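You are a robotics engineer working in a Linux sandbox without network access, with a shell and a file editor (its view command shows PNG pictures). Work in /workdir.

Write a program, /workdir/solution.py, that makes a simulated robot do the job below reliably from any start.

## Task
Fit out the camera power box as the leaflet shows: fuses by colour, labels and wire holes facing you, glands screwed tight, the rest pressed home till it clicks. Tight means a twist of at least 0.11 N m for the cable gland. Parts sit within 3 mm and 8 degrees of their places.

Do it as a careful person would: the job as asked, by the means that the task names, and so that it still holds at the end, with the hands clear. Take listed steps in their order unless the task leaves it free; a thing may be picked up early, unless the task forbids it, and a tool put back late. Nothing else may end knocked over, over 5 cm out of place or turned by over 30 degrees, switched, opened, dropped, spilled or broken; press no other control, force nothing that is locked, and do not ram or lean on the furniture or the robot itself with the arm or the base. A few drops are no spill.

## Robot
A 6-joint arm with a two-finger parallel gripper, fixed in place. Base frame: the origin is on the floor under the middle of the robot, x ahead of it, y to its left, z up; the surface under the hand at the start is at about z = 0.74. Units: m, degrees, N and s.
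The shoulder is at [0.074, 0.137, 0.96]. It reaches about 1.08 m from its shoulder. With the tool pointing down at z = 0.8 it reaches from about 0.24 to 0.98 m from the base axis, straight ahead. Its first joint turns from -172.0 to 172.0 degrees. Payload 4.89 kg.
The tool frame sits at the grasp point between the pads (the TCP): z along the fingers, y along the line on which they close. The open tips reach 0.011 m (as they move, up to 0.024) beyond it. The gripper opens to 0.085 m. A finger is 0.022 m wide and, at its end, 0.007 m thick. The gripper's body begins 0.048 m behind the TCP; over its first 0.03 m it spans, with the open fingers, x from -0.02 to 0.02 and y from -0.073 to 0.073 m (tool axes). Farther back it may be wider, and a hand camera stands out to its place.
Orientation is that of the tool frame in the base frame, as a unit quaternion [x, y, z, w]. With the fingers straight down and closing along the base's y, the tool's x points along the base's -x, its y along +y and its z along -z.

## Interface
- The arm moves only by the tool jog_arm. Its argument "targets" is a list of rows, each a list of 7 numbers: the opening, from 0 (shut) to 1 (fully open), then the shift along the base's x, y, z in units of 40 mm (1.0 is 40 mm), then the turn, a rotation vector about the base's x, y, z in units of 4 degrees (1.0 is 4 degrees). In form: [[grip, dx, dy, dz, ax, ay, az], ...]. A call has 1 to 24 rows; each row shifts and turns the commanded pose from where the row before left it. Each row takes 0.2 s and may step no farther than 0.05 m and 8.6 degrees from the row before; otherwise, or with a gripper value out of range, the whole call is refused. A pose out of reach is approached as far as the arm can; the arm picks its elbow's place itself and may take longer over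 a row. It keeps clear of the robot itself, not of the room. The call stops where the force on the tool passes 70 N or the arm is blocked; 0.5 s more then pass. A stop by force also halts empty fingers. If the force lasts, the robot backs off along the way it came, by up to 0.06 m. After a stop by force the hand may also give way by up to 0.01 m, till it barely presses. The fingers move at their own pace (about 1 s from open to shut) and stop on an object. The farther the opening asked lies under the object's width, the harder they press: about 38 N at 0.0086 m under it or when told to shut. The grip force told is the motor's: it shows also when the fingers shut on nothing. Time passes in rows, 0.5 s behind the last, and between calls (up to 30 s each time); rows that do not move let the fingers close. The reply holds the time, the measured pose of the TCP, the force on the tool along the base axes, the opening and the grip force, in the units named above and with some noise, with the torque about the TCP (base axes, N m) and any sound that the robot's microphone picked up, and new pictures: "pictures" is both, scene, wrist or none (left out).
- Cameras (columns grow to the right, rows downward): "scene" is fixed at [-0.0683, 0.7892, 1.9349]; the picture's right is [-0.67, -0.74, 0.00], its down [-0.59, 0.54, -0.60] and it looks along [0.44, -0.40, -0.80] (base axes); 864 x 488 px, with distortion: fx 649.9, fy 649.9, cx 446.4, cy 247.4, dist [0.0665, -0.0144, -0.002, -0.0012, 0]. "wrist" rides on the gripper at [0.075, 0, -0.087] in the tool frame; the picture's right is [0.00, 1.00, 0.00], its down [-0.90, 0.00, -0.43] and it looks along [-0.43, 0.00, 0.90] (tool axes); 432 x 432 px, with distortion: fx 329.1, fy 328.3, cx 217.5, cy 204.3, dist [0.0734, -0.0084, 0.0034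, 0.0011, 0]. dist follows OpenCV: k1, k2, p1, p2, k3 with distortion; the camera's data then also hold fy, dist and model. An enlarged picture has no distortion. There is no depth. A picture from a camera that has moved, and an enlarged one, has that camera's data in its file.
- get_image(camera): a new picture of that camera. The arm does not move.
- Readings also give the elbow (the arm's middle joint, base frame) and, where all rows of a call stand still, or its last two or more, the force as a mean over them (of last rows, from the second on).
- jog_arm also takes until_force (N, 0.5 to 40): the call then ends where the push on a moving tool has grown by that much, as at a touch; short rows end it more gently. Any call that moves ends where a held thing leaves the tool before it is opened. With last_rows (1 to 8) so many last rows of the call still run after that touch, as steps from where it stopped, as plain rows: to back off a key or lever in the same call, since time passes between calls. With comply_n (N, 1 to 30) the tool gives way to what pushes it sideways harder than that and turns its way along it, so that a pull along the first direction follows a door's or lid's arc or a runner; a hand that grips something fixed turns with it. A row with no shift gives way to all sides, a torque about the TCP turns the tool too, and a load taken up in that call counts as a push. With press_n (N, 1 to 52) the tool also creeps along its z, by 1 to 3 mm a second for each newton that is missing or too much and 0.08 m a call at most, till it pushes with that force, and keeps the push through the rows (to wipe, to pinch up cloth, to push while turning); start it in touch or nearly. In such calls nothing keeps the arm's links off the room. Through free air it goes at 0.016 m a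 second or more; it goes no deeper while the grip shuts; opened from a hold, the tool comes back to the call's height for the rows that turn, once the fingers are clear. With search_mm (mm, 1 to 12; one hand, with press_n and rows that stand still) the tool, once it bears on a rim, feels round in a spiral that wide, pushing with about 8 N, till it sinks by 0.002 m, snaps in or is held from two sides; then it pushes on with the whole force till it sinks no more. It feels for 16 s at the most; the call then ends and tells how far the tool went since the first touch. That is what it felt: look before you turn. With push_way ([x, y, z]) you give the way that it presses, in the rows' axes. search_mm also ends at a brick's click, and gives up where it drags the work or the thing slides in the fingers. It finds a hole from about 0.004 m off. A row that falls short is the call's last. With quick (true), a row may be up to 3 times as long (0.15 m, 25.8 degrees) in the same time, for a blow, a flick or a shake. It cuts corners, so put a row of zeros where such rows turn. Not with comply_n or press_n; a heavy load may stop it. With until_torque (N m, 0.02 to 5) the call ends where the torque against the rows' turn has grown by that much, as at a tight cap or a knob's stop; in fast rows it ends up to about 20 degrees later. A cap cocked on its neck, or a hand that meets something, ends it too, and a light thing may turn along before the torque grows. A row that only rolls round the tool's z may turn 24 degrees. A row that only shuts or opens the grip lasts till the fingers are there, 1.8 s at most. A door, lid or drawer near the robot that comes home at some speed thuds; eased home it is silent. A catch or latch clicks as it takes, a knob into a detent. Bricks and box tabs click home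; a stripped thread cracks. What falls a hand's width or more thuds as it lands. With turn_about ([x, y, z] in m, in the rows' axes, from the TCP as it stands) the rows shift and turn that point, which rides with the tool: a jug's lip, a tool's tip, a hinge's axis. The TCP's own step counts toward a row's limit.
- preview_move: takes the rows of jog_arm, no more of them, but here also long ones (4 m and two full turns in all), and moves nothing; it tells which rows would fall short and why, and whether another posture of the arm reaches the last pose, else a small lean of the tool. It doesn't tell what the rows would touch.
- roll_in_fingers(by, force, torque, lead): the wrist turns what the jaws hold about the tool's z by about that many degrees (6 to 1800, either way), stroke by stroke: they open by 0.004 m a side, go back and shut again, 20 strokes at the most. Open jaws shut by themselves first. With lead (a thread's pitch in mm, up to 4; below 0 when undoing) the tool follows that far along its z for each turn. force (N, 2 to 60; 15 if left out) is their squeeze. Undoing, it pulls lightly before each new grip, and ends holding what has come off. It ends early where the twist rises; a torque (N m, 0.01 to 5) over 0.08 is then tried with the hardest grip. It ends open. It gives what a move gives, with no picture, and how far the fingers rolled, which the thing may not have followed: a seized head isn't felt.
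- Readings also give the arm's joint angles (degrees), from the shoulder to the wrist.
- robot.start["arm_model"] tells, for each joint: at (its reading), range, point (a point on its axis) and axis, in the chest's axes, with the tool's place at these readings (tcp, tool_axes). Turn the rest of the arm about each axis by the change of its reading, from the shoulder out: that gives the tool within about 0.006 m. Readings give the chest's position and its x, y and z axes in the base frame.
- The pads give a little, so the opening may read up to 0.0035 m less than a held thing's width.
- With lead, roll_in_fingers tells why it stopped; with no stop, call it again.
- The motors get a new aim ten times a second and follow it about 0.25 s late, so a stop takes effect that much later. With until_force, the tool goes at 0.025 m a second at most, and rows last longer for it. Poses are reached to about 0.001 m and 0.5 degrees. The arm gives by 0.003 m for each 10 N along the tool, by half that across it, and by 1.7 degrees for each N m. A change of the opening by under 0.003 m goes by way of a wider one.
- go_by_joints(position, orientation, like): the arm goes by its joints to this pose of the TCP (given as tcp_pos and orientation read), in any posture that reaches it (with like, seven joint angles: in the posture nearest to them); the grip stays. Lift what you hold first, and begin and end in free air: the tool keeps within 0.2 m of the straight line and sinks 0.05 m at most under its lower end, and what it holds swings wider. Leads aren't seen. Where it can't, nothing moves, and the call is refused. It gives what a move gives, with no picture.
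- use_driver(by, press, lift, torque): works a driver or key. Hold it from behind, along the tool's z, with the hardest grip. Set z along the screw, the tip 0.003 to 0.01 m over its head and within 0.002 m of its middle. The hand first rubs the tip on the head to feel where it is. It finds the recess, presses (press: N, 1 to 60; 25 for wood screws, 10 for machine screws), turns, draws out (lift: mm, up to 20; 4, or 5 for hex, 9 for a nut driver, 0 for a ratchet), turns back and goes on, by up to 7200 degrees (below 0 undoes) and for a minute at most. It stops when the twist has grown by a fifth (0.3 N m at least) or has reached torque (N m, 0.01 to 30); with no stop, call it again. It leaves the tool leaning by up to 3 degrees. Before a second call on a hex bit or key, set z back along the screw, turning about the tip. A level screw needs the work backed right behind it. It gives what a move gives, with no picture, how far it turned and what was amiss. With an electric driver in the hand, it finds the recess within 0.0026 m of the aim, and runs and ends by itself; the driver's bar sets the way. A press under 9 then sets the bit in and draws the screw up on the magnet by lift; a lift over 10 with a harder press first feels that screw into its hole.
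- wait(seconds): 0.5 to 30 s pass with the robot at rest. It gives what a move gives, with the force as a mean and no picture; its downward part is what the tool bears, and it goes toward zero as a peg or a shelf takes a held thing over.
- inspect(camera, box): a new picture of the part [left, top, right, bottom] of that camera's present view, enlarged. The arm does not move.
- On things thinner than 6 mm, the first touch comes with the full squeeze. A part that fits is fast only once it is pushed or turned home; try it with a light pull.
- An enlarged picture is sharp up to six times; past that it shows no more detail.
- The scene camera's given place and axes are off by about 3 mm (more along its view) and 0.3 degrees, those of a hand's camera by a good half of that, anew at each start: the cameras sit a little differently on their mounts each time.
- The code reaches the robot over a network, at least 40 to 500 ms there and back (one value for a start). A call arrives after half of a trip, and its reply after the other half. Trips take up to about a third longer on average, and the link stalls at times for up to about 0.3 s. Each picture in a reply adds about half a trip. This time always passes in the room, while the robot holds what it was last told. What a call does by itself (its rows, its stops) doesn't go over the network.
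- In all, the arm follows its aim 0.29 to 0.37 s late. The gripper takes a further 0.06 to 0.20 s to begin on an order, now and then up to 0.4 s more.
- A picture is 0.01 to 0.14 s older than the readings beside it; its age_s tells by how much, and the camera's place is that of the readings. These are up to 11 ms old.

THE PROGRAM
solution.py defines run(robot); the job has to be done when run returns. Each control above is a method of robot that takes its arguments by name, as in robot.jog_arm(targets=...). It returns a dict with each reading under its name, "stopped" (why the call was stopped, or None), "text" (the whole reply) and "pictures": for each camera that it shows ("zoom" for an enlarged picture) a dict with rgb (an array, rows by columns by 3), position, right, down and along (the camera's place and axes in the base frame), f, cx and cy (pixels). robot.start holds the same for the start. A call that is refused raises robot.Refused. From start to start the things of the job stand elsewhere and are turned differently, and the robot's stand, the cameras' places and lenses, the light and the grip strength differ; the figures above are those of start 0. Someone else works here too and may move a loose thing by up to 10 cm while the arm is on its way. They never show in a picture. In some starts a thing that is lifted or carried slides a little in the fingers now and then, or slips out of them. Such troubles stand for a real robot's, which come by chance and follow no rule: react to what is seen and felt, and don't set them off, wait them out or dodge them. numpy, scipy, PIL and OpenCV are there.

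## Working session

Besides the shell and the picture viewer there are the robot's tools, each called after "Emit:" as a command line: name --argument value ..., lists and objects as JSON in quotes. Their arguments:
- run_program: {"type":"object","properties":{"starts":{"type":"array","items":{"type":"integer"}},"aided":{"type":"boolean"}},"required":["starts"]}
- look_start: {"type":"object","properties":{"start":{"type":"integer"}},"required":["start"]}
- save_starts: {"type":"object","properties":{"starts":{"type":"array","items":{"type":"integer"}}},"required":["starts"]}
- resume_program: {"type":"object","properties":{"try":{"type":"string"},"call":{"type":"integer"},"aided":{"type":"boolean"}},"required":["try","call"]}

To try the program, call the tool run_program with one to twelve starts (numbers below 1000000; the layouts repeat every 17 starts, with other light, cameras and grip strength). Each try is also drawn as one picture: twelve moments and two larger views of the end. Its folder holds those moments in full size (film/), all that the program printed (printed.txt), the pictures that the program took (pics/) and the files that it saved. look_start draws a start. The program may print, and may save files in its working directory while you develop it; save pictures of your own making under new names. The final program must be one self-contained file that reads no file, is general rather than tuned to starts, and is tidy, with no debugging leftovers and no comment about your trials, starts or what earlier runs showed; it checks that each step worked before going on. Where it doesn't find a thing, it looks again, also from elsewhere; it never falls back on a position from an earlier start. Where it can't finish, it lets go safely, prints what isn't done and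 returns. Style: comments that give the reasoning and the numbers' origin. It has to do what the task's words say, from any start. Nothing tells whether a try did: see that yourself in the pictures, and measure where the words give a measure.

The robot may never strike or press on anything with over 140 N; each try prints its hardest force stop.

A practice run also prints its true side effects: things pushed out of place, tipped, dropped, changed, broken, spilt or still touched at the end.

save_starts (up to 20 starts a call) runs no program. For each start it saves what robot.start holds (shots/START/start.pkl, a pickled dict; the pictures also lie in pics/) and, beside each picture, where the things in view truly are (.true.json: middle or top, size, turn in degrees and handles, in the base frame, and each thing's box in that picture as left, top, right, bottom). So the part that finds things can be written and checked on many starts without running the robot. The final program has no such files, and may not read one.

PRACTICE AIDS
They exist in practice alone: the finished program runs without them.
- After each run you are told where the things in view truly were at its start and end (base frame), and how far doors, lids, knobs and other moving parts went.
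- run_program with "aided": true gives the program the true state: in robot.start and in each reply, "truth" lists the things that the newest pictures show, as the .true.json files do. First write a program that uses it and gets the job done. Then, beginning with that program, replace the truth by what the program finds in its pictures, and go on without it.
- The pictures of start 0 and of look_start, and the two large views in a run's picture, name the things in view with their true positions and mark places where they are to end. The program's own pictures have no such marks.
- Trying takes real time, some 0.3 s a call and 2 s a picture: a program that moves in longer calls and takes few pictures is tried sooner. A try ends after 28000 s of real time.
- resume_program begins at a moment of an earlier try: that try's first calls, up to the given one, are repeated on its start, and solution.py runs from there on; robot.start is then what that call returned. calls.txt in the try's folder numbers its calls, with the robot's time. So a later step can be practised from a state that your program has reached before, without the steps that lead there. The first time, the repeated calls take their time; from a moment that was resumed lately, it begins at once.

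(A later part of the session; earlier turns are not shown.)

```bash
cd /workdir && cat src/40_arm* src/50_pilot*
```

```text
# ---------------------------------------------------------------- the robot

OPEN = 0.085
DOWN = np.diag([-1.0, 1.0, -1.0])      # the tool's axes with the fingers straight down
MOUNT = pose((0.075, 0, -0.0873), turn(Y, -25.5) @ turn(Z, 90))     # the camera, as the task gives it


def tip(width):
    """How far the fingertips reach past the TCP: they swing on links 57.5 mm long."""
    return np.sqrt(0.0575 ** 2 - (width / 2 - 0.0057) ** 2) - 0.0332


def fingers(width, inner=None):
    """Both fingers as cuboids in the tool frame, swept from an inner width to this one."""
    a, b, t = (width if inner is None else inner) / 2 / MM, width / 2 / MM, tip(width) / MM
    # The pad, the finger that tapers behind it, and the linkage.
    parts = [(11, a, b + 7.5, t - 38, t), (8, a + 6, b + 17, t - 17, t - 5),
             (9, a + 6, b + 24, t - 30, t - 17), (14, a + 3, b + 33, t - 42, t - 30),
             (20, a + 1, max(b + 33, 66), -100, t - 42)]
    return cuboids(*[(-x, x, side * y0, side * y1, z0, z1)
                     for x, y0, y1, z0, z1 in parts for side in (-1, 1)])


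# Palm, housing, camera, the block opposite it, and the wrist, each with a few mm to spare.
HAND_BODY = cuboids((-21, 21, -42, 42, -80, -48), (-40, 40, -42, 42, -190, -78),
                    (35, 104, -20, 20, -123, -76), (-64, -35, -20, 20, -122, -70),
                    (-50, 50, -50, 50, -305, -190))


class Arm:
    """Kinematics of the six joints, in the posture that the arm starts in.

    A pose is also told as a 'stance': the base's turn, the first wrist joint's
    distance and height, the wrist's pitch, and the last two joints' angles.
    Every pose on the straight way between two stances can be reached.
    """

    def __init__(self, start):
        model, chest = start['arm_model'], np.array(start['chest position'])
        points, sideways = np.array(model['point']), np.array(model['axis'][1])
        tcp, along = np.array(model['tcp']), np.array(model['axis'][6])
        # The wrist's centre is where the last two axes meet.
        self.hand = (tcp - points[5]) @ along
        centre = tcp - self.hand * along
        links = np.diff([*points[[1, 3, 4]], centre], axis=0)
        links -= np.outer(links @ sideways, sideways)
        self.upper, self.fore, self.wrist = np.linalg.norm(links, axis=1)
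        self.base = chest + points[0]
        self.offset = (centre - points[0]) @ sideways

    def stance(self, tools):
        along = tools[..., :3, 2]
        centre = tools[..., :3, 3] - self.hand * along - self.base
        distance = np.maximum(np.hypot(centre[..., 0], centre[..., 1]), self.offset)
        swing = np.arctan2(centre[..., 1], centre[..., 0]) - np.arcsin(self.offset / distance)
        ahead, left = self._plane(swing)
        link = unit(cross(along, left))
        joint = centre - self.wrist * link
        roll = np.arctan2(-dot(tools[..., :3, 0], cross(along, link)), -dot(tools[..., :3, 0], link))
        return np.stack([swing, dot(joint, ahead), joint[..., 2],
                         np.arctan2(link[..., 2], dot(link, ahead)),
                         np.arcsin(np.clip(dot(along, left), -1, 1)), roll], -1)

    @staticmethod
    def _plane(swing):
        c, s = np.cos(swing)[..., None], np.sin(swing)[..., None]
        return c * X + s * Y, c * Y - s * X

    def _wrist(self, stances):
        ahead, left = self._plane(stances[..., 0])
        link = np.cos(stances[..., 3:4]) * ahead + np.sin(stances[..., 3:4]) * Z
        joint = self.base + stances[..., 1:2] * ahead + self.offset * left + stances[..., 2:3] * Z
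        return pose(joint, np.stack([link, left, cross(link, left)], -1))

    def tool(self, stances):
        link, left, up, joint = np.moveaxis(self._wrist(stances)[..., :3, :], -1, 0)
        lean, roll = stances[..., 4:5], stances[..., 5:6]
        along = np.sin(lean) * left - np.cos(lean) * up
        x = -np.cos(roll) * link - np.sin(roll) * cross(along, link)
        return pose(joint + self.wrist * link + self.hand * along,
                    np.stack([x, cross(along, x), along], -1))

    def reaches(self, tools, spare=0.0):
        """Within the joints' ranges, and short of the stretched elbow; spare 1 keeps further in."""
        swing, distance, height, pitch, lean, roll = np.moveaxis(self.stance(tools), -1, 0)
        return ((np.hypot(distance, height) < self.upper + self.fore - (5 + 7 * spare) * MM)
                & (distance > 0.16) & (abs(swing) < 2.4) & (abs(pitch) < 1.4) & (abs(lean) < 1.2)
                & (abs(roll) < np.radians(169 - 7 * spare)))

    def bodies(self, tools, hand):
        """The hand's cuboids and, last, the two wrist housings, at each of the tool's poses."""
        housings = cuboids((-65, 60, -55, 55, -55, 55), (-55, 55, -190, -50, -55, 55))
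        return np.concatenate([placed(tools, np.vstack([hand, HAND_BODY])),
                               placed(self._wrist(self.stance(tools)), housings)], -3)


class Hand:
    """Moves the tool and takes its pictures."""

    def __init__(self, robot):
        self.robot, self.arm = robot, Arm(robot.start)
        self.sounds, self.offsets = '', []
        self._take(robot.start)
        self.opening = self.width
        self.correction, self.white = np.eye(4), 160
        self.lens = View(robot.get_image(camera='wrist')['pictures']['wrist'])

    def _take(self, reply):
        self.reply, self.width = reply, reply['width']
        self.tool = pose(reply['tcp_pos'] + np.median(self.offsets or [0], axis=0),
                         Rotation.from_quat(reply['orientation']).as_matrix())
        self.force = np.array(reply.get('mean force', reply['force']))
        self.sounds += str(reply.get('heard', ''))
        return reply

    @property
    def clicked(self):
        """Whether something has snapped home, and not popped out again."""
        return self.sounds.rfind('snap') > self.sounds.rfind('pop')

    @property
    def holding(self):
        return self.width > self.opening + 2.5 * MM

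    def call(self, control, **arguments):
        try:
            return self._take(getattr(self.robot, control)(**arguments))
        except self.robot.Refused as refusal:
            raise Setback(f'the robot refused a move: {refusal}') from None

    def row(self, shift=(0, 0, 0), degrees=(0, 0, 0)):
        return [float(v) for v in (np.clip(self.opening / OPEN, 0, 1), *np.divide(shift, 0.04),
                                   *np.divide(degrees, 4))]

    def jog(self, rows, **options):
        for first in range(0, len(rows), 24):
            reply = self.call('jog_arm', targets=rows[first:first + 24], **options)
            if reply['stopped'] or 'out of reach' in reply['text']:
                return False
        return True

    def follow(self, tools, stride=0.045, **options):
        """Goes through the poses, counted from the measured one; False if it was stopped."""
        rows, last = [], self.tool
        for tool in tools:
            shift, degrees = tool[:3, 3] - last[:3, 3], turn_between(last, tool)
            count = int(max(np.linalg.norm(shift) / stride, np.linalg.norm(degrees) / 8.5)) + 1
            rows += [self.row(shift / count, degrees / count)] * count
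            last = tool
        # Two still rows let the arm come to rest, and make the force reading a mean.
        return self.jog(rows + [self.row()] * 2, **options)

    def settle(self, tool, weights=1):
        """The arm stops up to 3 mm off its aim but reads true, so the rest is made up.

        The joints' play is worth 0.5 mm at the tool; full corrections would rattle in it.
        """
        for share in (0.9, 0.7, 0.7, 0.7, 0.7):
            error = tool[:3, 3] - self.tool[:3, 3]
            if np.linalg.norm(error * weights) < 0.6 * MM:
                break
            self.follow([shifted(self.tool, share * error)])

    def grip(self, opening):
        self.opening = np.clip(opening, 0, OPEN)
        self.jog([self.row()])

    def look(self, point=None, radius=None, window=None):
        """An enlarged picture of a ball round a point, or of a window of the camera's view."""
        if window is None:
            self.lens.frame = self.tool @ MOUNT @ self.correction
            full = self.lens.size.min()
            half = np.clip(radius / self.lens.pixel_size(point), full / 12, full / 2)
            middle = np.clip(self.lens.project(point), half, self.lens.size - half)
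            window = [*(middle - half), *(middle + half)]
        reply = self.robot.inspect(camera='wrist', box=[int(round(v)) for v in window])
        view = View(reply['pictures']['zoom'], self.correction, self.white)
        # The TCP reads a steady millimetre off the camera's place, by which all else is measured.
        self.tool = view.given @ inverse(MOUNT)
        self.offsets.append(self.tool[:3, 3] - self.reply['tcp_pos'])
        view.blockers = placed(self.tool, np.vstack([fingers(self.width + 3 * MM), HAND_BODY[:1]]))
        return view

    def aimed(self, point, distance, axes, pixel=(216, 130)):
        """The tool's pose that shows the point at a pixel, by default above the fingers."""
        camera = MOUNT @ self.correction
        sight = unit(np.r_[(pixel - self.lens.centre) / self.lens.focal, 1])
        return pose(point - axes @ apply(camera, sight * distance), axes)


# ---------------------------------------------------------- getting around

GIVE = 0.45 * MM       # how far the aim must sink for each newton pressed, as measured


def free_way(tool):
    """The steepest way up that keeps in the plane of the pads."""
    closing = tool[:3, 1]
    return unit(Z - closing * closing[2])


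class Pilot(Hand):
    """Brings the hand from place to place above the bench."""

    def __init__(self, robot):
        super().__init__(robot)
        self.bench, self.load = None, cuboids()

    def room(self, tools, enough=15 * MM):
        bodies = self.arm.bodies(tools, np.vstack([fingers(max(self.width, self.opening)), self.load]))
        return clearance(bodies, self.bench.travel_obstacles(), enough)

    def route(self, goal):
        """Poses one row apart that lead to the goal, lifted and drawn in as far as needed."""
        ends = self.arm.stance(np.array([self.tool, goal]))
        needed = np.minimum(self.room(np.array([self.tool, goal])), 0)
        stride = 0.025 if len(self.load) else 0.044       # a part is carried gently
        for lift, draw in sorted(grid([0, 0.02, 0.05, 0.1, 0.2, 0.3], [0, 0.08, 0.2]), key=sum):
            vias = ends + [0, -draw, lift, 0, 0, 0]
            stretch = self.arm.upper + self.arm.fore - 5 * MM
            vias[:, 1] = np.clip(vias[:, 1], np.minimum(ends[:, 1], 0.3),
                                 np.sqrt(stretch ** 2 - vias[:, 2] ** 2))
            tools = self.arm.tool(np.vstack([np.linspace(ends[0], vias[0], 10),
                                             np.linspace(*vias, 60), np.linspace(vias[1], ends[1], 10)]))
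            if (self.room(tools) > np.repeat([needed[0], 0, needed[1]], [10, 60, 10]) - 2 * MM).all():
                turns = Rotation.from_matrix(tools[:, :3, :3])
                rows = np.r_[0, np.cumsum(1e-9 + np.maximum(
                    np.linalg.norm(np.diff(tools[:, :3, 3], axis=0), axis=1) / stride,
                    np.degrees((turns[1:] * turns[:-1].inv()).magnitude()) / 8.2))]
                stops = np.linspace(0, rows[-1], int(rows[-1]) + 2)[1:]
                places = np.array([np.interp(stops, rows, v) for v in tools[:, :3, 3].T]).T
                return list(pose(places, Slerp(rows, turns)(stops).as_matrix()))
        raise Setback('there is no free way for the hand')

    def travel(self, goal):
        if not self.follow(self.route(goal)):
            raise Setback('the arm stopped on its way')

    def vantages(self, point, distance, pixels, yaw, pitch=0, stubborn=1.0, dislike=None):
        """Poses of one orientation that show the point at each of the pixels.

        They keep as near to the yaw and pitch as the arm's reach allows, and as
        the cost that `dislike` puts on places of the lens.
        """
        leans = grid(around(48, 8), around(48, 8), around(180, 30)[1:])
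        axes = (Rotation.from_rotvec(leans * [1, 1, 0], degrees=True)
                * Rotation.from_rotvec((leans + yaw) * Z, degrees=True)).as_matrix()
        tools = np.stack([self.aimed(point, distance, axes @ turn(Y, pitch) @ DOWN, pixel)
                          for pixel in pixels], 1)
        cost = np.hypot(*leans[:, :2].T) + stubborn * abs(leans[:, 2])
        if dislike:
            cost += sum(dislike(eyes) for eyes in np.swapaxes((tools @ MOUNT)[..., :3, 3], 0, 1))
        tools = tools[cost.argsort()]
        for group in tools[self.arm.reaches(tools, 1).all(1)]:
            if self.room(group).min() > 0:
                return sorted(group, key=lambda tool: np.linalg.norm((tool - self.tool)[:3, 3]))
        raise Setback('the camera cannot be brought there')

    def heading(self):
        """The tool's turn about the vertical."""
        return np.degrees(np.arctan2(-self.tool[0, 1], self.tool[1, 1]))

    def above(self, tool, way=Z):
        """The pose from which the tool comes straight in: hand and load clear of every part."""
        bodies = self.arm.bodies(tool, np.vstack([fingers(min(self.width, self.opening)), self.load]))
        lift = self.bench.point(0, 0, CEILING + 5)[2] - bottom_of(bodies)
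        return shifted(tool, way * max(lift, 0) / way[2])

    def feel(self, tool, force=5.0, stride=5 * MM):
        """Goes straight to the pose, but stops at a touch; True if it touched."""
        return not self.follow([tool], stride, until_force=force)

    def press(self, tool, force):
        """Presses down on the pose with that force, at 5 mm a second, and eases off again."""
        self.feel(shifted(tool, -Z * (force * GIVE + 2 * MM)), force, 1 * MM)
        self.relax()

    def relax(self):
        """Takes the load off the arm, which would spring forward when the fingers open."""
        if self.force[2] > 2.5 and self.reply['stopped']:
            self.follow([])                # after a stop the load fades by itself
        for _ in range(3):
            if self.force[2] > 2.5:
                self.follow([shifted(self.tool, Z * GIVE * 0.8 * self.force[2])])

    def rise(self):
        """Draws back gently for 12 mm, then up to the height of travel."""
        way = free_way(self.tool)
        goal = self.above(self.tool, way)
        if goal[2, 3] > self.tool[2, 3] + 2 * MM:
            self.follow([shifted(self.tool, way * step * MM) for step in (2, 6, 12)] + [goal], 0.02)
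```

```bash
cd /workdir && cat src/60_plan* src/70_handle*
```

```text
# --------------------------------------------------------------- planning grips

PAD = 11 * MM          # half a finger's width
SKIM = 0.4 * MM        # how near a fingertip may come to anything


def play(kind):
    """How much wider than the part the fingers open."""
    return (10 if kind.large else 5) * MM


def jaws(kind, width):
    """The room that the fingers need to close on that width."""
    return fingers(width + play(kind), width)


@lru_cache(maxsize=None)
def ways_to_hold(kind):
    """Poses of the tool in the part's frame, with the width held and a cost for a poor hold."""
    thin = kind in FUSES.values()
    closings = [turn(Z, a) @ X for a in range(0, 360, 30 if kind.round else 90)] + [Z, -Z] * thin
    holds, widths, costs = [], [], []
    for closing in closings:
        middle, half = kind.body[0], kind.body[4].copy()
        endways = abs(closing[2]) > 0.5           # from a fuse's head to the tips of its blades
        if endways:
            middle, half[2], half[0] = kind.shape.middle, kind.shape.middle[2], 7 * MM
        up = Y if endways else Z
        side = cross(closing, up)
        # A round part touches the pads along a line; a strip stands for it.
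        width, wide = (2 * half[0], 4 * MM) if kind.round else (2 * abs(closing) @ half, abs(side) @ half)
        if width + play(kind) > OPEN:
            continue
        high, shares = abs(up) @ half, (np.arange(12) - 5.5) / 6
        face = grid(shares * wide, shares * high) @ np.array([side, up])
        for tilt in range(-180, 180, 3 if thin else 5 if kind.large else 10):
            along = -turn(closing, tilt) @ up
            x = cross(closing, along)
            near = (face @ along).min()
            depths = np.arange(3 * MM, min(3 * MM - 2 * near, 31 * MM), (1 if thin else 2) * MM)
            offsets = grid(around(12 * MM, 1.5 * MM) if thin else around(0.7 * wide + 5 * MM, 4 * MM),
                           near + depths)
            touch = (ramp(PAD - abs(face @ x - offsets[:, :1]), -0.5 * MM, 0.5 * MM)
                     * ramp(offsets[:, 1:] - face @ along, -0.5 * MM, 0.5 * MM))
            area = touch.mean(1) * 4 * wide * high / MM ** 2
            good = area > (200 if kind.large else 14 if thin else 40)
            lopsided = abs(touch[good] @ (face @ side)) / touch[good].sum(1) / MM
            offsets = offsets[good]
            holds.append(pose(middle + (offsets - [0, tip(width)]) @ np.array([x, along]),
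                              np.c_[x, closing, along]))
            widths.append(np.full(good.sum(), round(width, 5)))
            costs.append(40 / np.sqrt(area[good]) + (2 if kind.round else 0.3) * lopsided + 4 * endways
                         + 0.03 * (abs(offsets[:, 0]) + offsets[:, 1] - near) / MM)
    return np.concatenate(holds), np.concatenate(widths), np.concatenate(costs)


Grip = namedtuple('Grip', 'cost hold width')
NO_GRIP = Grip(np.inf, None, None)
# A pose of a part with what stands round it (None: an empty table anywhere in
# reach), and the tool's lean, in degrees, that costs one point there.
Site = namedtuple('Site', 'frame obstacles lean')
Move = namedtuple('Move', 'cost grip target final')      # the cost is that of all moves to come
NO_MOVE = Move(np.inf, NO_GRIP, None, False)


class Planner:
    """Chooses how to grip a part, and where to set it down first if no grip fits both ends."""

    def __init__(self, arm, bench):
        self.arm, self.bench = arm, bench
        self.shunned = []        # poses of the tool at which something went wrong

    def site(self, part, frame, lean):
        """The slab that the part rests on is left out; the fingers may skim that."""
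        lowest = apply(frame, part.kind.shape.corners)[:, 2].min()
        on_mat = lowest > self.bench.mat[2, 3] - 2.5 * MM
        return Site(frame, self.bench.obstacles(part)[2 if on_mat else 1:], lean)

    def trouble(self, tools, hand, obstacles):
        """A cost for each pose of the tool: infinite if out of reach or in collision."""
        cost = np.full(len(tools), np.inf)
        able = self.arm.reaches(tools, 1) & self.arm.reaches(shifted(tools, 0.09 * Z), 1)
        tools = tools[able]
        gap = clearance(self.arm.bodies(tools, hand), obstacles, 3 * MM)
        cost[able] = (np.where(gap > SKIM, 3 * ramp(gap, 3 * MM, 0) ** 2, np.inf)
                      + 0.1 * abs(self.arm.stance(tools)[:, 5]))
        for tool in self.shunned:
            cost[able] += 3 * ((np.linalg.norm((tools - tool)[:, :3, 3], axis=1) < 8 * MM)
                               & (np.linalg.norm((tools - tool)[:, :3, :3], axis=(1, 2)) < 0.35))
        return cost

    def best_grip(self, kind, *sites, limit=np.inf):
        """The cheapest grip that suits all the sites; the costly checks are made last."""
        holds, widths, cost = ways_to_hold(kind)
        floors = [apply(site.frame, kind.shape.corners)[:, 2].min() + SKIM for site in sites]
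        for site, floor in zip(sites, floors):
            x, y, z, height = (site.frame[2] @ holds).T
            lowest = height + tip(widths) * z - PAD * abs(x) - (widths / 2 + 8 * MM) * abs(y)
            cost = cost + np.where((z < -0.3) & (lowest > floor),
                                   (np.degrees(np.arccos(np.clip(-z, -1, 1))) / site.lean) ** 2, np.inf)
        order, best = cost.argsort(), NO_GRIP
        for first in range(0, len(order), 200):
            batch = order[first:first + 200]
            if cost[batch[0]] >= min(best.cost, limit):
                break
            for width in np.unique(widths[batch]):
                chosen = batch[widths[batch] == width]
                for site, floor in zip(sites, floors):
                    chosen = chosen[bottom_of(placed(site.frame @ holds[chosen], HAND_BODY)) > floor]
                    if site.obstacles is not None:
                        cost[chosen] += self.trouble(site.frame @ holds[chosen], jaws(kind, width), site.obstacles)
                    chosen = chosen[cost[chosen] < min(best.cost, limit)]
                if len(chosen):
                    k = chosen[cost[chosen].argmin()]
                    best = Grip(cost[k], holds[k], width)
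        return best

    @staticmethod
    def rest(kind, up):
        """The part on an empty table with that direction of it pointing up."""
        frame = pose(axes=righting(up)) @ pose(-kind.shape.middle)
        return Site(shifted(frame, -Z * apply(frame, kind.shape.corners)[:, 2].min()), None, 30)

    def rests(self, kind):
        """The part on each face that will bear it; the best first."""
        ups = [Y, -Y] if kind in FUSES.values() else [Z] if kind.large else [Z, X, -X, Y, -Y]
        return [self.rest(kind, up) for up in ups]

    def plan(self, part, seat=None):
        """The next move toward the seat, or with no seat just out of the way."""
        kind, here = part.kind, self.site(part, part.frame, 30)
        # A gland is rolled about the tool's axis, so it must be held straight.
        seats = [] if seat is None else [
            self.site(part, seat @ pose(axes=turn(Z, a)), 3 if kind is GLAND else 12)
            for a in range(0, 360, 360 // min(kind.folds, 4))]

        def to_seat(site):
            best = NO_MOVE
            for end in seats:
                grip = self.best_grip(kind, site, end, limit=best.cost)
                best = best if grip is NO_GRIP else Move(grip.cost, grip, end.frame, True)
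            return best

        direct = to_seat(here)
        if direct.cost < 10:        # no two grips together are cheaper
            return direct
        rests, detours = self.rests(kind), []
        onward = [to_seat(rest).grip for rest in rests]
        for rest, last in zip(rests, onward):
            first = self.best_grip(kind, rest, here, limit=direct.cost)
            detours.append((first.cost + (last.cost if seats else 0) + 1, rest, first, last))
            if seats and rest is not rests[0] and first is not NO_GRIP:
                second = self.best_grip(kind, rest, rests[0])
                detours.append((first.cost + second.cost + onward[0].cost + 2, rest, first, second))
        for cost, rest, first, second in sorted(detours, key=lambda detour: detour[0]):
            spot = self.free_spot(part, rest, first, second) if cost < direct.cost else None
            if spot is not None:
                return Move(cost, first, spot, False)
        return direct

    def free_spot(self, part, rest, *grips):
        """The nearest clear, level place where the part can rest with room for the grips."""
        bench, mat, kind = self.bench, self.bench.mat, part.kind
        margin = kind.shape.radius / MM + 12
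        spots = level_grid(mat, np.arange(-190, 211, 20), around(540, 20), 0).reshape(-1, 3)
        spots[:, 2] = bench.ground(spots)
        spots = spots[within(TABLE, mat, spots, margin + 30) & ~within(BOX, bench.box, spots)
                      & (within(MAT, mat, spots, margin - 8) | ~within(MAT, mat, spots, -margin))]
        obstacles = np.vstack([bench.obstacles(part)[2:], bench.cloths])
        room = placed(pose(spots), cuboids(span(0, 0, 2 * margin, 2 * margin, 1, 60)))
        spots = spots[clearance(room, obstacles) > 0]
        spots = spots[(np.linalg.norm(spots - part.middle, axis=1)
                       + np.linalg.norm(spots - bench.box[:3, 3], axis=1)).argsort()]
        yaws = np.array([turn(Z, yaw) for yaw in range(0, 360, 30)])
        for first in range(0, len(spots), 30):
            frames = (pose(spots[first:first + 30, None], yaws) @ rest.frame).reshape(-1, 4, 4)
            on_table = ~within(MAT, mat, frames[:, :3, 3])
            cost = np.linspace(0, 0.3, len(frames))
            for grip in grips:
                if grip is not NO_GRIP:
                    tools, hand = frames @ grip.hold, jaws(kind, grip.width)
                    cost += self.trouble(tools, hand, obstacles)
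                    cost[on_table] += self.trouble(tools[on_table], hand, bench.obstacles()[1:2])
            if cost.min() < 1.5:
                return frames[cost.argmin()]
        return None

    def blockers(self, part):
        """The loose parts without which there would be a grip on this one."""
        here = self.site(part, part.frame, 30)
        slabs = len(self.bench.obstacles(part)) - len(here.obstacles)
        return [other for other in self.bench.loose()
                if 0 < np.linalg.norm(other.middle - part.middle) < 0.05 + other.kind.shape.radius
                and self.best_grip(part.kind, here._replace(
                    obstacles=self.bench.obstacles(part, other)[slabs:])) is not NO_GRIP]

    def shove(self, part):
        """A push with the flat of a finger that leaves the part where it can be gripped.

        Gives the opening, the tool's first pose and the way that it goes.
        """
        kind, middle, options = part.kind, part.middle, []
        obstacles = self.site(part, part.frame, 30).obstacles
        yaw, tilt, flip, aside, length = np.hsplit(grid(
            np.arange(0, 360, 7.5), (0, -24, 24, -40, 40, -46, 46, -51, 51), (90, -90),
            around(6 * MM, 6 * MM), (18 * MM, 32 * MM)), 5)
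        turns = [Rotation.from_rotvec(v, degrees=True).as_matrix() for v in (yaw * Z, tilt * X, flip * Z)]
        axes, ways = turns[0] @ turns[1] @ turns[2] @ DOWN, turns[0][..., 0]
        pushes, shares = ways * length, (0.25, 0.5, 0.75, 1)
        rear = ((part.corners - middle) @ ways.T).min(0)[:, None] - 2.5 * MM
        # The part may brush past things, but should not be driven into them.
        jam = np.min([clearance(placed(shifted(part.frame, share * pushes + MM * Z), kind.shape.boxes),
                                obstacles, 0.0) for share in shares], 0)
        base = ((tilt / 30) ** 2 + 0.1 * abs(aside) / MM).ravel() - 2 * jam / MM
        base[(jam < -2.5 * MM) | ~within(TABLE, self.bench.mat, middle + pushes, 25)] = np.inf
        for opening, flat in ((0, 7.5 * MM), (0.05, -0.025), (OPEN, -OPEN / 2)):
            hand = fingers(opening)
            tips = middle + ways * (rear - flat) + cross(Z, ways) * aside
            tips[:, 2] = part.corners[:, 2].min() + 1 * MM + PAD * abs(axes[:, 2, 0])
            tools = pose(tips - tip(opening) * axes[..., 2], axes)
            cost = base + self.trouble(tools, hand, np.vstack([obstacles, part.boxes]))
            cost += np.max([self.trouble(shifted(tools, share * pushes), hand, obstacles)
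                            for share in shares], 0)
            options += [(cost[k], opening, tools[k], k) for k in np.flatnonzero(cost < np.inf)]
        options.sort(key=lambda option: option[0])
        level = min(part.frame[:3, :3].T, key=lambda axis: abs(axis[2]))
        for _, opening, tool, k in options[:40]:
            # Pushed by a flat, the part squares up to it.
            square = (yaw[k, 0] - np.degrees(np.arctan2(level[1], level[0])) + 45) % 90 - 45
            end = shifted(turned_about(middle, turn(Z, square)) @ part.frame, pushes[k] - 4 * MM * ways[k])
            if self.best_grip(kind, self.site(part, end, 30)) is not NO_GRIP:
                return opening, tool, pushes[k]
        if not options:
            raise Setback(f'the fingers cannot get at the {kind.name}')
        return *options[0][1:3], pushes[options[0][3]]


# ------------------------------------------------------------- handling parts

class Handler:
    """Picks parts up, carries them and sets them down, checking each by eye."""

    def __init__(self, robot):
        self.pilot = Pilot(robot)
        self.scout = Scout(self.pilot)
        self.bench = self.scout.bench
        self.planner = Planner(self.pilot.arm, self.bench)
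        self.held = None         # the gripped part's pose in the tool's frame
        self.origin = None       # the pose that it was picked from

    def look_at(self, part):
        return self.scout.look(part.middle, part.kind.shape.radius + 8 * MM, part)

    def recheck(self, part, views):
        """Takes one more picture of a lying part and corrects its pose by all so far."""
        views.append(self.look_at(part))
        # If the pictures disagree, the part has been nudged and only the last one counts.
        for reaches, trust in (((2, 1.5, 1, 0.6), 1), ((4, 3, 2, 1.5, 1, 0.6), 4)):
            frame = refine(part.kind.shape, part.frame, views, reaches,
                           belief(part.frame, (trust, trust, 0.3), np.multiply((0.7, 0.7, 4), trust)))
            edges, paint = agreement(part.kind, frame, views[-1:])
            if edges > 0.6:
                break
            del views[:-1]
        log('recheck', part, views[-1], frame, edges, paint)
        if edges < 0.5 or paint < 0.25:        # the hand's shadow can dull two thirds of the paint
            raise Setback(f'the {part.kind.name} is not where it was')
        part.frame = frame

    def pick(self, part, grip):
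        pilot, name, views = self.pilot, part.kind.name, []
        pilot.opening = grip.width + play(part.kind)
        tool = part.frame @ grip.hold
        way = free_way(tool)
        pilot.travel(pilot.above(tool, way))
        self.recheck(part, views)
        self.planner.shunned.append(tool)          # till the grip has proved good
        hover = part.corners[:, 2].max() + 3 * MM - bottom_of(placed(tool, fingers(grip.width)[:2]))
        for height in (hover, 0):
            tool = shifted(part.frame @ grip.hold, way * height / way[2])
            if not pilot.feel(tool):
                pilot.settle(tool)
            elif np.linalg.norm((tool - pilot.tool)[:3, 3]) > 2 * MM:
                raise Setback(f'the fingers met something on their way to the {name}')
            self.recheck(part, views)
        pilot.grip(grip.width - 11 * MM)           # the full squeeze comes 8.6 mm under the width
        # A finger that meets the tips of a fuse's blades may ride over them to its body.
        short = grip.width - pilot.width
        ridden = BLADE * MM * abs(grip.hold[2, 1]) * (short > 3 * MM)
        if abs(short - ridden) > 2 * MM:
            raise Setback(f'the fingers did not close squarely on the {name}')
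        # Closing centres the part and squares it to the pads; the rest of its pose stays.
        self.origin, self.held = part.frame, inverse(shifted(grip.hold, Z * ridden / 2))
        off = apply(inverse(pilot.tool), part.middle) - apply(self.held, part.kind.shape.middle)
        self.held = shifted(self.held, off * [1, 0, 1])
        self.check_hold(part, grounded=True)
        pilot.rise()
        self.planner.shunned.pop()

    def check_hold(self, part, grounded=False):
        """Looks how the part sits in the fingers now; gives how far it has slid."""
        pilot, kind = self.pilot, part.kind
        part.frame = pilot.tool @ self.held
        if not pilot.holding:
            raise Setback(f'the {kind.name} has slipped out of the fingers')
        view = self.look_at(part)
        part.frame = pilot.tool @ self.held
        # The pads mirror the part, so its edges beside them are left out.
        view.blockers = np.vstack([view.blockers, placed(self.bench.box, CASE), placed(
            pilot.tool, fingers(pilot.width, max(pilot.width - 3 * MM, 0.7 * pilot.width))[:2])])
        edges, frame = follow_slide(kind, part.frame, view, pilot.tool[:3, 1], grounded)
        log('hold', part, view, frame, edges)
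        if edges < 0.3:
            raise Setback(f'the {kind.name} has shifted too far in the fingers')
        before, part.frame, self.held = part.middle, frame, inverse(pilot.tool) @ frame
        pilot.load = placed(self.held, kind.shape.boxes)
        return np.linalg.norm(part.middle - before)

    def bring(self, part, frame, *heights, slide=np.inf):
        """Carries the part over a pose and lowers it by stages, each making up for the last one's error."""
        pilot = self.pilot
        if pilot.holding:
            pilot.travel(pilot.above(frame @ inverse(self.held)))
        for height in (*heights, None):
            if self.check_hold(part) > slide:
                raise Setback(f'the {part.kind.name} has slid and needs a new grip')
            if height and pilot.feel(shifted(frame, height * Z) @ inverse(self.held)):
                raise Setback(f'the {part.kind.name} met something on its way down')

    def let_go(self, part):
        pilot = self.pilot
        part.frame = pilot.tool @ self.held
        pilot.grip(pilot.width + play(part.kind))
        self.held, pilot.load = None, cuboids()

    def set_down(self, part, frame):
        self.bring(part, frame, 5 * MM)
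        self.pilot.press(shifted(frame, -2 * MM * Z) @ inverse(self.held), 2)
        self.let_go(part)
        self.pilot.rise()

    def shove(self, part):
        pilot = self.pilot
        pilot.opening, tool, push = self.planner.shove(part)
        self.planner.shunned.append(tool)          # a second shove should be another one
        pilot.travel(pilot.above(tool))
        for height in (part.corners[:, 2].max() - part.corners[:, 2].min() + 5 * MM, 0):
            if pilot.feel(shifted(tool, height * Z)):
                raise Setback(f'the finger met something beside the {part.kind.name}')
            pilot.settle(shifted(tool, height * Z))
        pilot.feel(shifted(tool, push), 8, 3 * MM)
        part.frame = shifted(part.frame, (pilot.tool - tool)[:3, 3] - 3 * MM * unit(push))
        pilot.follow([shifted(pilot.tool, -2 * MM * unit(push))])
        pilot.rise()

    def free_hand(self, part):
        """After a setback: sets down what is still held, by feel, and draws the hand back."""
        pilot = self.pilot
        if self.held is not None and pilot.holding:
            pilot.rise()
            spot = self.planner.free_spot(part, self.planner.rest(part.kind, self.origin[2, :3]),
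                                          Grip(0, inverse(self.held), pilot.width))
            tool = (self.origin if spot is None else spot) @ inverse(self.held)
            self.planner.shunned.append(tool)
            with suppress(Setback):
                pilot.travel(pilot.above(tool))
            tool = shifted(pilot.tool, (tool - pilot.tool)[2, 3] * Z)
            if pilot.holding and not pilot.feel(shifted(tool, 15 * MM * Z), 3):
                pilot.press(shifted(tool, -5 * MM * Z), 2)
        if self.held is not None:
            self.let_go(part)
        elif pilot.holding:
            pilot.grip(pilot.width + play(part.kind))
        pilot.rise()
```

```bash
cd /workdir && cat src/80_job* src/25_kinds* src/45_bench*
```

```text
# -------------------------------------------------------------------- the job

TWIST = 0.17      # N m: the 0.11 asked for, and three times the noise of the wrist's reading

# A part, its seat in the box, how deep it goes in (mm) and the push that takes it home (N).
Step = namedtuple('Step', 'kind seat depth push')


def leaflet(fuse_kinds):
    """The steps in their order. Each push is a third more than the part's catch was felt to need."""
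    # The fuses go in from the left, so that the leaning hand is over empty sockets.
    return ([Step(GLAND, (BOSS_X, y, 15), 6.5, 5) for y in BOSS_YS]
            + [Step(kind, (FUSE_X, y, 14.7), 6.5, 16) for kind, y in zip(fuse_kinds, COLUMNS)][::-1]
            + [Step(COVER, (FUSE_X, COLUMNS[2], BOARD_TOP), 4, 16)]
            + [Step(TERMINAL, (TERMINAL_X, y, 10.5), 6.8, 8) for y in COLUMNS[::-1]]
            + [Step(RELAY, (MODULE_X, y, 10.2), 6.8, 19) for y in RELAY_YS[::-1]]
            + [Step(SURGE, (MODULE_X, SURGE_Y, 10.2), 6.8, 19), Step(BATTERY, (*TRAY, 6), 18.4, 16),
               Step(RED_CAP, (POST, 0, 52), 7.5, 12), Step(GREY_CAP, (-POST, 0, 52), 7.5, 12)])


class Fitter(Handler):
    """Takes the leaflet's steps."""

    def seat_of(self, step):
        """The caps' seats are given in the battery's frame, which has 1 mm of play in its tray."""
        base = self.bench.box
        if step.kind in (RED_CAP, GREY_CAP):
            base = next(part.frame for part in self.bench.parts if part.kind is BATTERY and part.seated)
        return base @ pose(np.array(step.seat) * MM)

    def choose(self, step):
        """The part that is easiest to fit and its next move; failing that, one that is in its way."""
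        seat = self.seat_of(step)
        plans = [(part, self.planner.plan(part, seat)) for part in self.bench.loose(step.kind)]
        if all(move is NO_MOVE for _, move in plans):
            plans += [(other, self.planner.plan(other))
                      for part, _ in plans for other in self.planner.blockers(part)]
        return min(plans, key=lambda plan: plan[1].cost)

    def take(self, step):
        """Works at one step till its part is home; False if it cannot be done."""
        for _ in range(14):
            for again in (1, 2, 3):
                if not self.bench.loose(step.kind):
                    self.scout.survey(again)
            if not self.bench.loose(step.kind):
                return False
            part, move = self.choose(step)
            log('MOVE', part.kind.name, move.final, *(() if move is NO_MOVE else (round(move.cost, 1), angle((part.frame @ move.grip.hold)[:3, 2], -Z).round(), angle((move.target @ move.grip.hold)[:3, 2], -Z).round(), move.grip.hold[:3, 3] / MM)))
            try:
                if move is NO_MOVE:
                    self.shove(part)
                else:
                    self.pick(part, move.grip)
                    if move.final:
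                        self.fit(part, move.target, step)
                        return True
                    self.set_down(part, move.target)
            except Setback as setback:
                log('SETBACK', setback)
                self.free_hand(part)
                with suppress(Setback):
                    self.scout.track_box(self.seat_of(step)[:3, 3])
            self.scout.find_again(part)
        return False

    def fit(self, part, seat, step):
        pilot, kind = self.pilot, part.kind
        self.enter(part, seat, step)
        self.let_go(part)
        home = self.screw(seat) if kind is GLAND else pilot.clicked
        pilot.rise()
        # A weak grip slides before the catch gives; the fingertips then finish the push.
        for force in (25, 40, None):
            proud = self.inspect(part, step)
            log('PROUD', kind.name, proud and round(proud / MM, 1), home, pilot.sounds)
            if kind is GLAND:
                if not home or (proud or 0) > 2.5 * MM:
                    raise Setback('the gland did not screw down')
                break
            if home:
                break
            if proud is None:
                raise Setback(f'the {kind.name} does not stand in its place')
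            if proud < 1.2 * MM and (kind is BATTERY or force is None):
                break
            if force is None:
                raise Setback(f'the {kind.name} will not go home')
            self.press_home(part, force)
            home = pilot.clicked
        part.seated = True

    def enter(self, part, seat, step):
        """Sets the held part into its mouth lightly, feeling round if it lands on the rim, then presses."""
        pilot, kind, depth = self.pilot, part.kind, step.depth * MM

        def entered():
            off = (pilot.tool @ self.held - seat)[:3, 3]
            log('AT', off / MM, pilot.sounds)
            return pilot.clicked or (off[2] < depth - 0.9 * MM and np.hypot(*off[:2]) < 2.5 * MM)

        for search in (2, 4):
            # After a slide, a small part's depth in the picture is less sure than its mouth is wide.
            self.bring(part, seat, max(depth + 15 * MM, 30 * MM * (kind is COVER)), depth + 4 * MM,
                       slide=np.inf if kind.large else 1.5 * MM)
            tool, pilot.sounds = seat @ inverse(self.held), ''
            pilot.settle(shifted(tool, (depth + 3 * MM) * Z), [1, 1, 0.3])
            log('AT', (pilot.tool - tool)[:3, 3] / MM)
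            pilot.press(tool, 3)
            if not entered():
                pilot.jog([pilot.row()] * 4, press_n=min(step.push, 8), search_mm=search, push_way=[0, 0, -1])
            if entered():
                if not pilot.clicked and kind is not GLAND:
                    pilot.press(shifted(pilot.tool, (tool - pilot.tool)[2, 3] * Z), step.push)
                pilot.relax()
                log('PRESSED', search, (pilot.tool - tool)[:3, 3] / MM, pilot.sounds)
                # A fuse that has missed its slot would topple between the sockets.
                if pilot.clicked or kind not in FUSES.values():
                    return
            pilot.rise()
        raise Setback(f'the {kind.name} does not go into its place')

    def screw(self, seat):
        """Centres the open fingers on the gland and screws it in (M16: three turns of 1.5 mm)."""
        pilot = self.pilot
        pilot.grip(32 * MM)
        tool = pose([*seat[:2, 3], pilot.tool[2, 3]], turn(Z, pilot.heading()) @ DOWN)
        pilot.follow([tool])
        pilot.settle(tool)
        for _ in range(3):
            stop = pilot.call('roll_in_fingers', by=1440, lead=1.5, torque=TWIST)['stopped'] or ''
            pilot.opening = pilot.width
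            if 'torque asked' in stop:
                return True
        return False

    def inspect(self, part, step):
        """How far the part stands proud of its seat, by two pictures; None if it is not there."""
        kind = part.kind
        part.frame = pose(self.seat_of(step)[:3, 3], righting(part.frame[:3, 2]) @ part.frame[:3, :3])
        views = [self.look_at(part)]
        self.scout.track_box(part.middle)
        views.append(self.look_at(part))
        for view in views:
            view.blockers = np.vstack([view.blockers, placed(self.bench.box, CASE)])
        seat = self.seat_of(step)
        starts = [shifted(seat, height * MM * Z) for height in np.arange(0, min(step.depth, 7), 3)]
        frames = [refine(kind.shape, start, views, (2, 1.5, 1, 0.6), belief(start, (1, 1, 2), (1, 1, 2)))
                  for start in starts]
        frame = max(frames, key=lambda frame: merit_of(kind, frame, views))
        edges, paint = agreement(kind, frame, views)
        off = frame[:3, 3] - seat[:3, 3]
        log('seated', part, views[-1], frame, edges, paint)
        log('SEATED', kind.name, step.seat[1], off / MM, turn_between(seat, frame), round(edges, 2), round(paint, 2), round(merit_of(kind, frame, views) - merit_of(kind, frame @ pose(axes=turn(Z, 180)), views), 3))
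        if edges < 0.55 or paint < 0.3 or np.hypot(*off[:2]) > 3 * MM or kind.apart(frame, seat) > 8:
            part.frame = seat
            return None
        part.frame = frame
        return off[2]

    def press_home(self, part, force):
        """Presses on the part's top with the shut fingertips."""
        pilot = self.pilot
        pilot.grip(0)
        top = np.r_[part.middle[:2], part.corners[:, 2].max()]
        tool = pose(top + tip(0) * Z, DOWN)
        pilot.travel(pilot.above(shifted(tool, 8 * MM * Z)))
        if not pilot.feel(shifted(tool, 3 * MM * Z)):
            pilot.settle(shifted(tool, 3 * MM * Z))
            pilot.press(shifted(tool, -6 * MM * Z), force)
        pilot.rise()


def run(robot):
    try:
        fitter = Fitter(robot)
    except Setback as setback:
        print(f'Nothing is fitted: {setback}.')
        return
    steps = leaflet(fitter.scout.fuse_kinds)
    with suppress(Setback):
        fitter.scout.survey()
        log('SURVEY done', fitter)
        while steps and fitter.take(steps[0]):
            steps.pop(0)
    fitter.pilot.opening = OPEN
    fitter.pilot.rise()
    print('Not fitted: ' + ', '.join(step.kind.name for step in steps) if steps else 'The box is fitted out.')
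# ------------------------------------------------------------------- parts

SQUARE_TURNS = Rotation.create_group('O').as_matrix().round()


class Kind:
    """A sort of part: its shape, its main paint, and how many turns about z leave it the same."""

    def __init__(self, name, shape, paint, folds=1):
        self.name, self.shape, self.paint, self.folds = name, shape, paint, folds
        self.body = shape.boxes[0]
        self.round, self.large = folds > 2, shape.radius > 0.05
        # Turns that leave the body's outline nearly as it is; the details must decide.
        alike = abs(abs(SQUARE_TURNS) @ self.body[4] - self.body[4]).max(1) < 1.3 * MM
        self.lookalikes = [turned_about(self.body[0], r) for r in SQUARE_TURNS[alike]
                           if r[2, 2] > 0 or name != 'fuse cover']
        # The orientations that the search tries; large parts can only rest on a face.
        ups = grid(*[around(1 if self.large else 2, 1)] * 3)
        ups = ups[(ups[:, 0] >= 0) & (ups.any(1)) & ((ups[:, 1] == 0) | (not self.round))]
        if self.large:
            ups = np.array([Z]) if name == 'fuse cover' else np.eye(3)
        ups = np.unique(unit(ups).round(6), axis=0)
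        self.orientations = np.array([
            [turn(Z, yaw) @ righting(up) for yaw in range(0, 360, 5 if self.large else 15)]
            for up in ups])
        self.square = abs(ups).max(1) > 0.99

    def apart(self, frame, other):
        """By how many degrees two poses of the part differ."""
        if self.round:
            return angle(frame[:3, 2], other[:3, 2])
        return min(np.linalg.norm(turn_between(frame, other @ pose(axes=turn(Z, a))))
                   for a in range(0, 360, 360 // self.folds))


def righting(direction):
    """The least rotation that makes the direction point up."""
    axis = cross(direction, Z)
    return turn(unit(axis) if np.linalg.norm(axis) > 1e-6 else X, angle(direction, Z))


FUSES = {colour: Kind(f'{colour} fuse', fuse_shape(colour), colour, 2)
         for colour in ('purple', 'pink', 'red', 'orange')}
GLAND = Kind('gland', gland_shape(), 'black', 6)
COVER = Kind('fuse cover', cover_shape(), 'clear', 2)
TERMINAL = Kind('terminal block', terminal_shape(), 'green')
RELAY = Kind('relay', module_shape('blue', 28, 33), 'blue')
SURGE = Kind('surge guard', module_shape('yellow', 34, 43), 'yellow')
BATTERY = Kind('battery', battery_shape(), 'black')
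RED_CAP, GREY_CAP = (Kind(f'{colour} cap', cap_shape(colour), colour, 12)
                     for colour in ('red', 'grey'))


# What lies on the bench; the tall parts come first, since they may hide the others.
STOCK = {BATTERY: 1, SURGE: 1, RELAY: 2, GLAND: 2, COVER: 1, TERMINAL: 5, RED_CAP: 1, GREY_CAP: 1}


class Part:
    def __init__(self, kind, frame):
        self.kind, self.frame, self.seated = kind, frame, False

    @property
    def middle(self):
        return apply(self.frame, self.kind.shape.middle)

    @property
    def corners(self):
        return apply(self.frame, self.kind.shape.corners)

    @property
    def boxes(self):
        return placed(self.frame, self.kind.shape.boxes)


# ---------------------------------------------------------------- the bench

def frame_of(x, y, length, width, wall, top):
    """Four walls round an opening."""
    return ([span(x + side * (length - wall) / 2, y, wall, width, 0, top) for side in (-1, 1)]
            + [span(x, y + side * (width - wall) / 2, length, wall, 0, top) for side in (-1, 1)])


TABLE = (-225, 575, -615, 610, -50, MAT[4])
BOX, FLOOR = span(0, 0, 200, 270, 0, 30), span(0, 0, 200, 270, 0, 3)
WALLS = cuboids(*frame_of(0, 0, 200, 270, 3, BOX[5]))
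# The holders on the mat: for fuses, terminal blocks, modules and glands.
HOLDERS = ([span(x, y, 22, 8, 0, 8.5) for x, y in FUSE_HOLDERS]
           + [span(-35, y, 13, 20, 0, 8.5) for _, y in FUSE_HOLDERS]
           + [span(30, y, 18, 28, 0, 8.5) for y in (205, 270, 335)]
           + [span(10, y, *size, 0, 8.5) for y in (-290, -340) for size in ((24, 14), (14, 24))])
# The room's walls, the next table, and the space that the leaning leaflet may take up.
SURROUNDINGS = [(-900, 900, -700, -612, -50, 1500), (570, 700, -900, 900, -50, 1500),
                (-400, 575, 610, 1200, -50, 20), (255, 500, -290, 250, -8, 120),
                (290, 500, -290, 250, 0, 320)]
FURNITURE = cuboids(TABLE, MAT, *HOLDERS, *SURROUNDINGS)
CASE = np.vstack([WALLS, cuboids(
    FLOOR, BOARD, *frame_of(*TRAY, 103.4, 50, 2.5, 24.4),
    span(FUSE_X, COLUMNS[2], 24, 128, 0, 13.3),
    *[span(FUSE_X, y, 21.4, 7.5, 0, 21.2) for y in COLUMNS],
    *[span(TERMINAL_X, y, 10.3, 17.5, 0, 17.3) for y in COLUMNS],
    *[span(MODULE_X, y, 20, 30, 0, 17) for y in (SURGE_Y, *RELAY_YS)],
    *[span(BOSS_X, y, 26, 26, 0, BOSS_TOP) for y in BOSS_YS])])
STAND = cuboids((-200, 200, -220, 220, 0, 1060))    # the robot's own, in the base frame
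CEILING = 75                                        # the caps end 73 mm up; the hand travels above
AIRSPACE = cuboids(*SURROUNDINGS, (-500, 600, -700, 900, -50, CEILING))


class Bench:
    """What is known of the box's place and of the parts.

    The box stands loose; the mat's frame is the one that the box was first found in.
    """

    def __init__(self, box):
        self.box, self.mat, self.parts, self.cloths = box, box, [], cuboids()

    def point(self, x, y, z):
        return apply(self.box, np.array([x, y, z]) * MM)

    def ground(self, points):
        """The height, at each point, of the table, mat, floor, board or large fitted part."""
        slabs = np.vstack([placed(self.mat, cuboids(MAT)), placed(self.box, cuboids(FLOOR, BOARD))]
                          + [part.boxes[:1] for part in self.parts if part.seated and part.kind.large])
        local = dot(points[..., None, None, :] - slabs[:, :1], slabs[:, 1:3])
        return np.where((abs(local) < slabs[:, 4, :2] - MM).all(-1), slabs[:, 0, 2] + slabs[:, 4, 2],
                        self.mat[2, 3] + MAT[4] * MM).max(-1)

    def obstacles(self, *but):
        """The table first, the mat second, then everything else."""
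        return np.vstack([placed(self.mat, FURNITURE), placed(self.box, CASE), STAND]
                         + [part.boxes for part in self.parts if part not in but])

    def loose(self, kind=None):
        return [part for part in self.parts if not part.seated and kind in (None, part.kind)]

    def travel_obstacles(self):
        return np.vstack([placed(self.mat, AIRSPACE), STAND])
```

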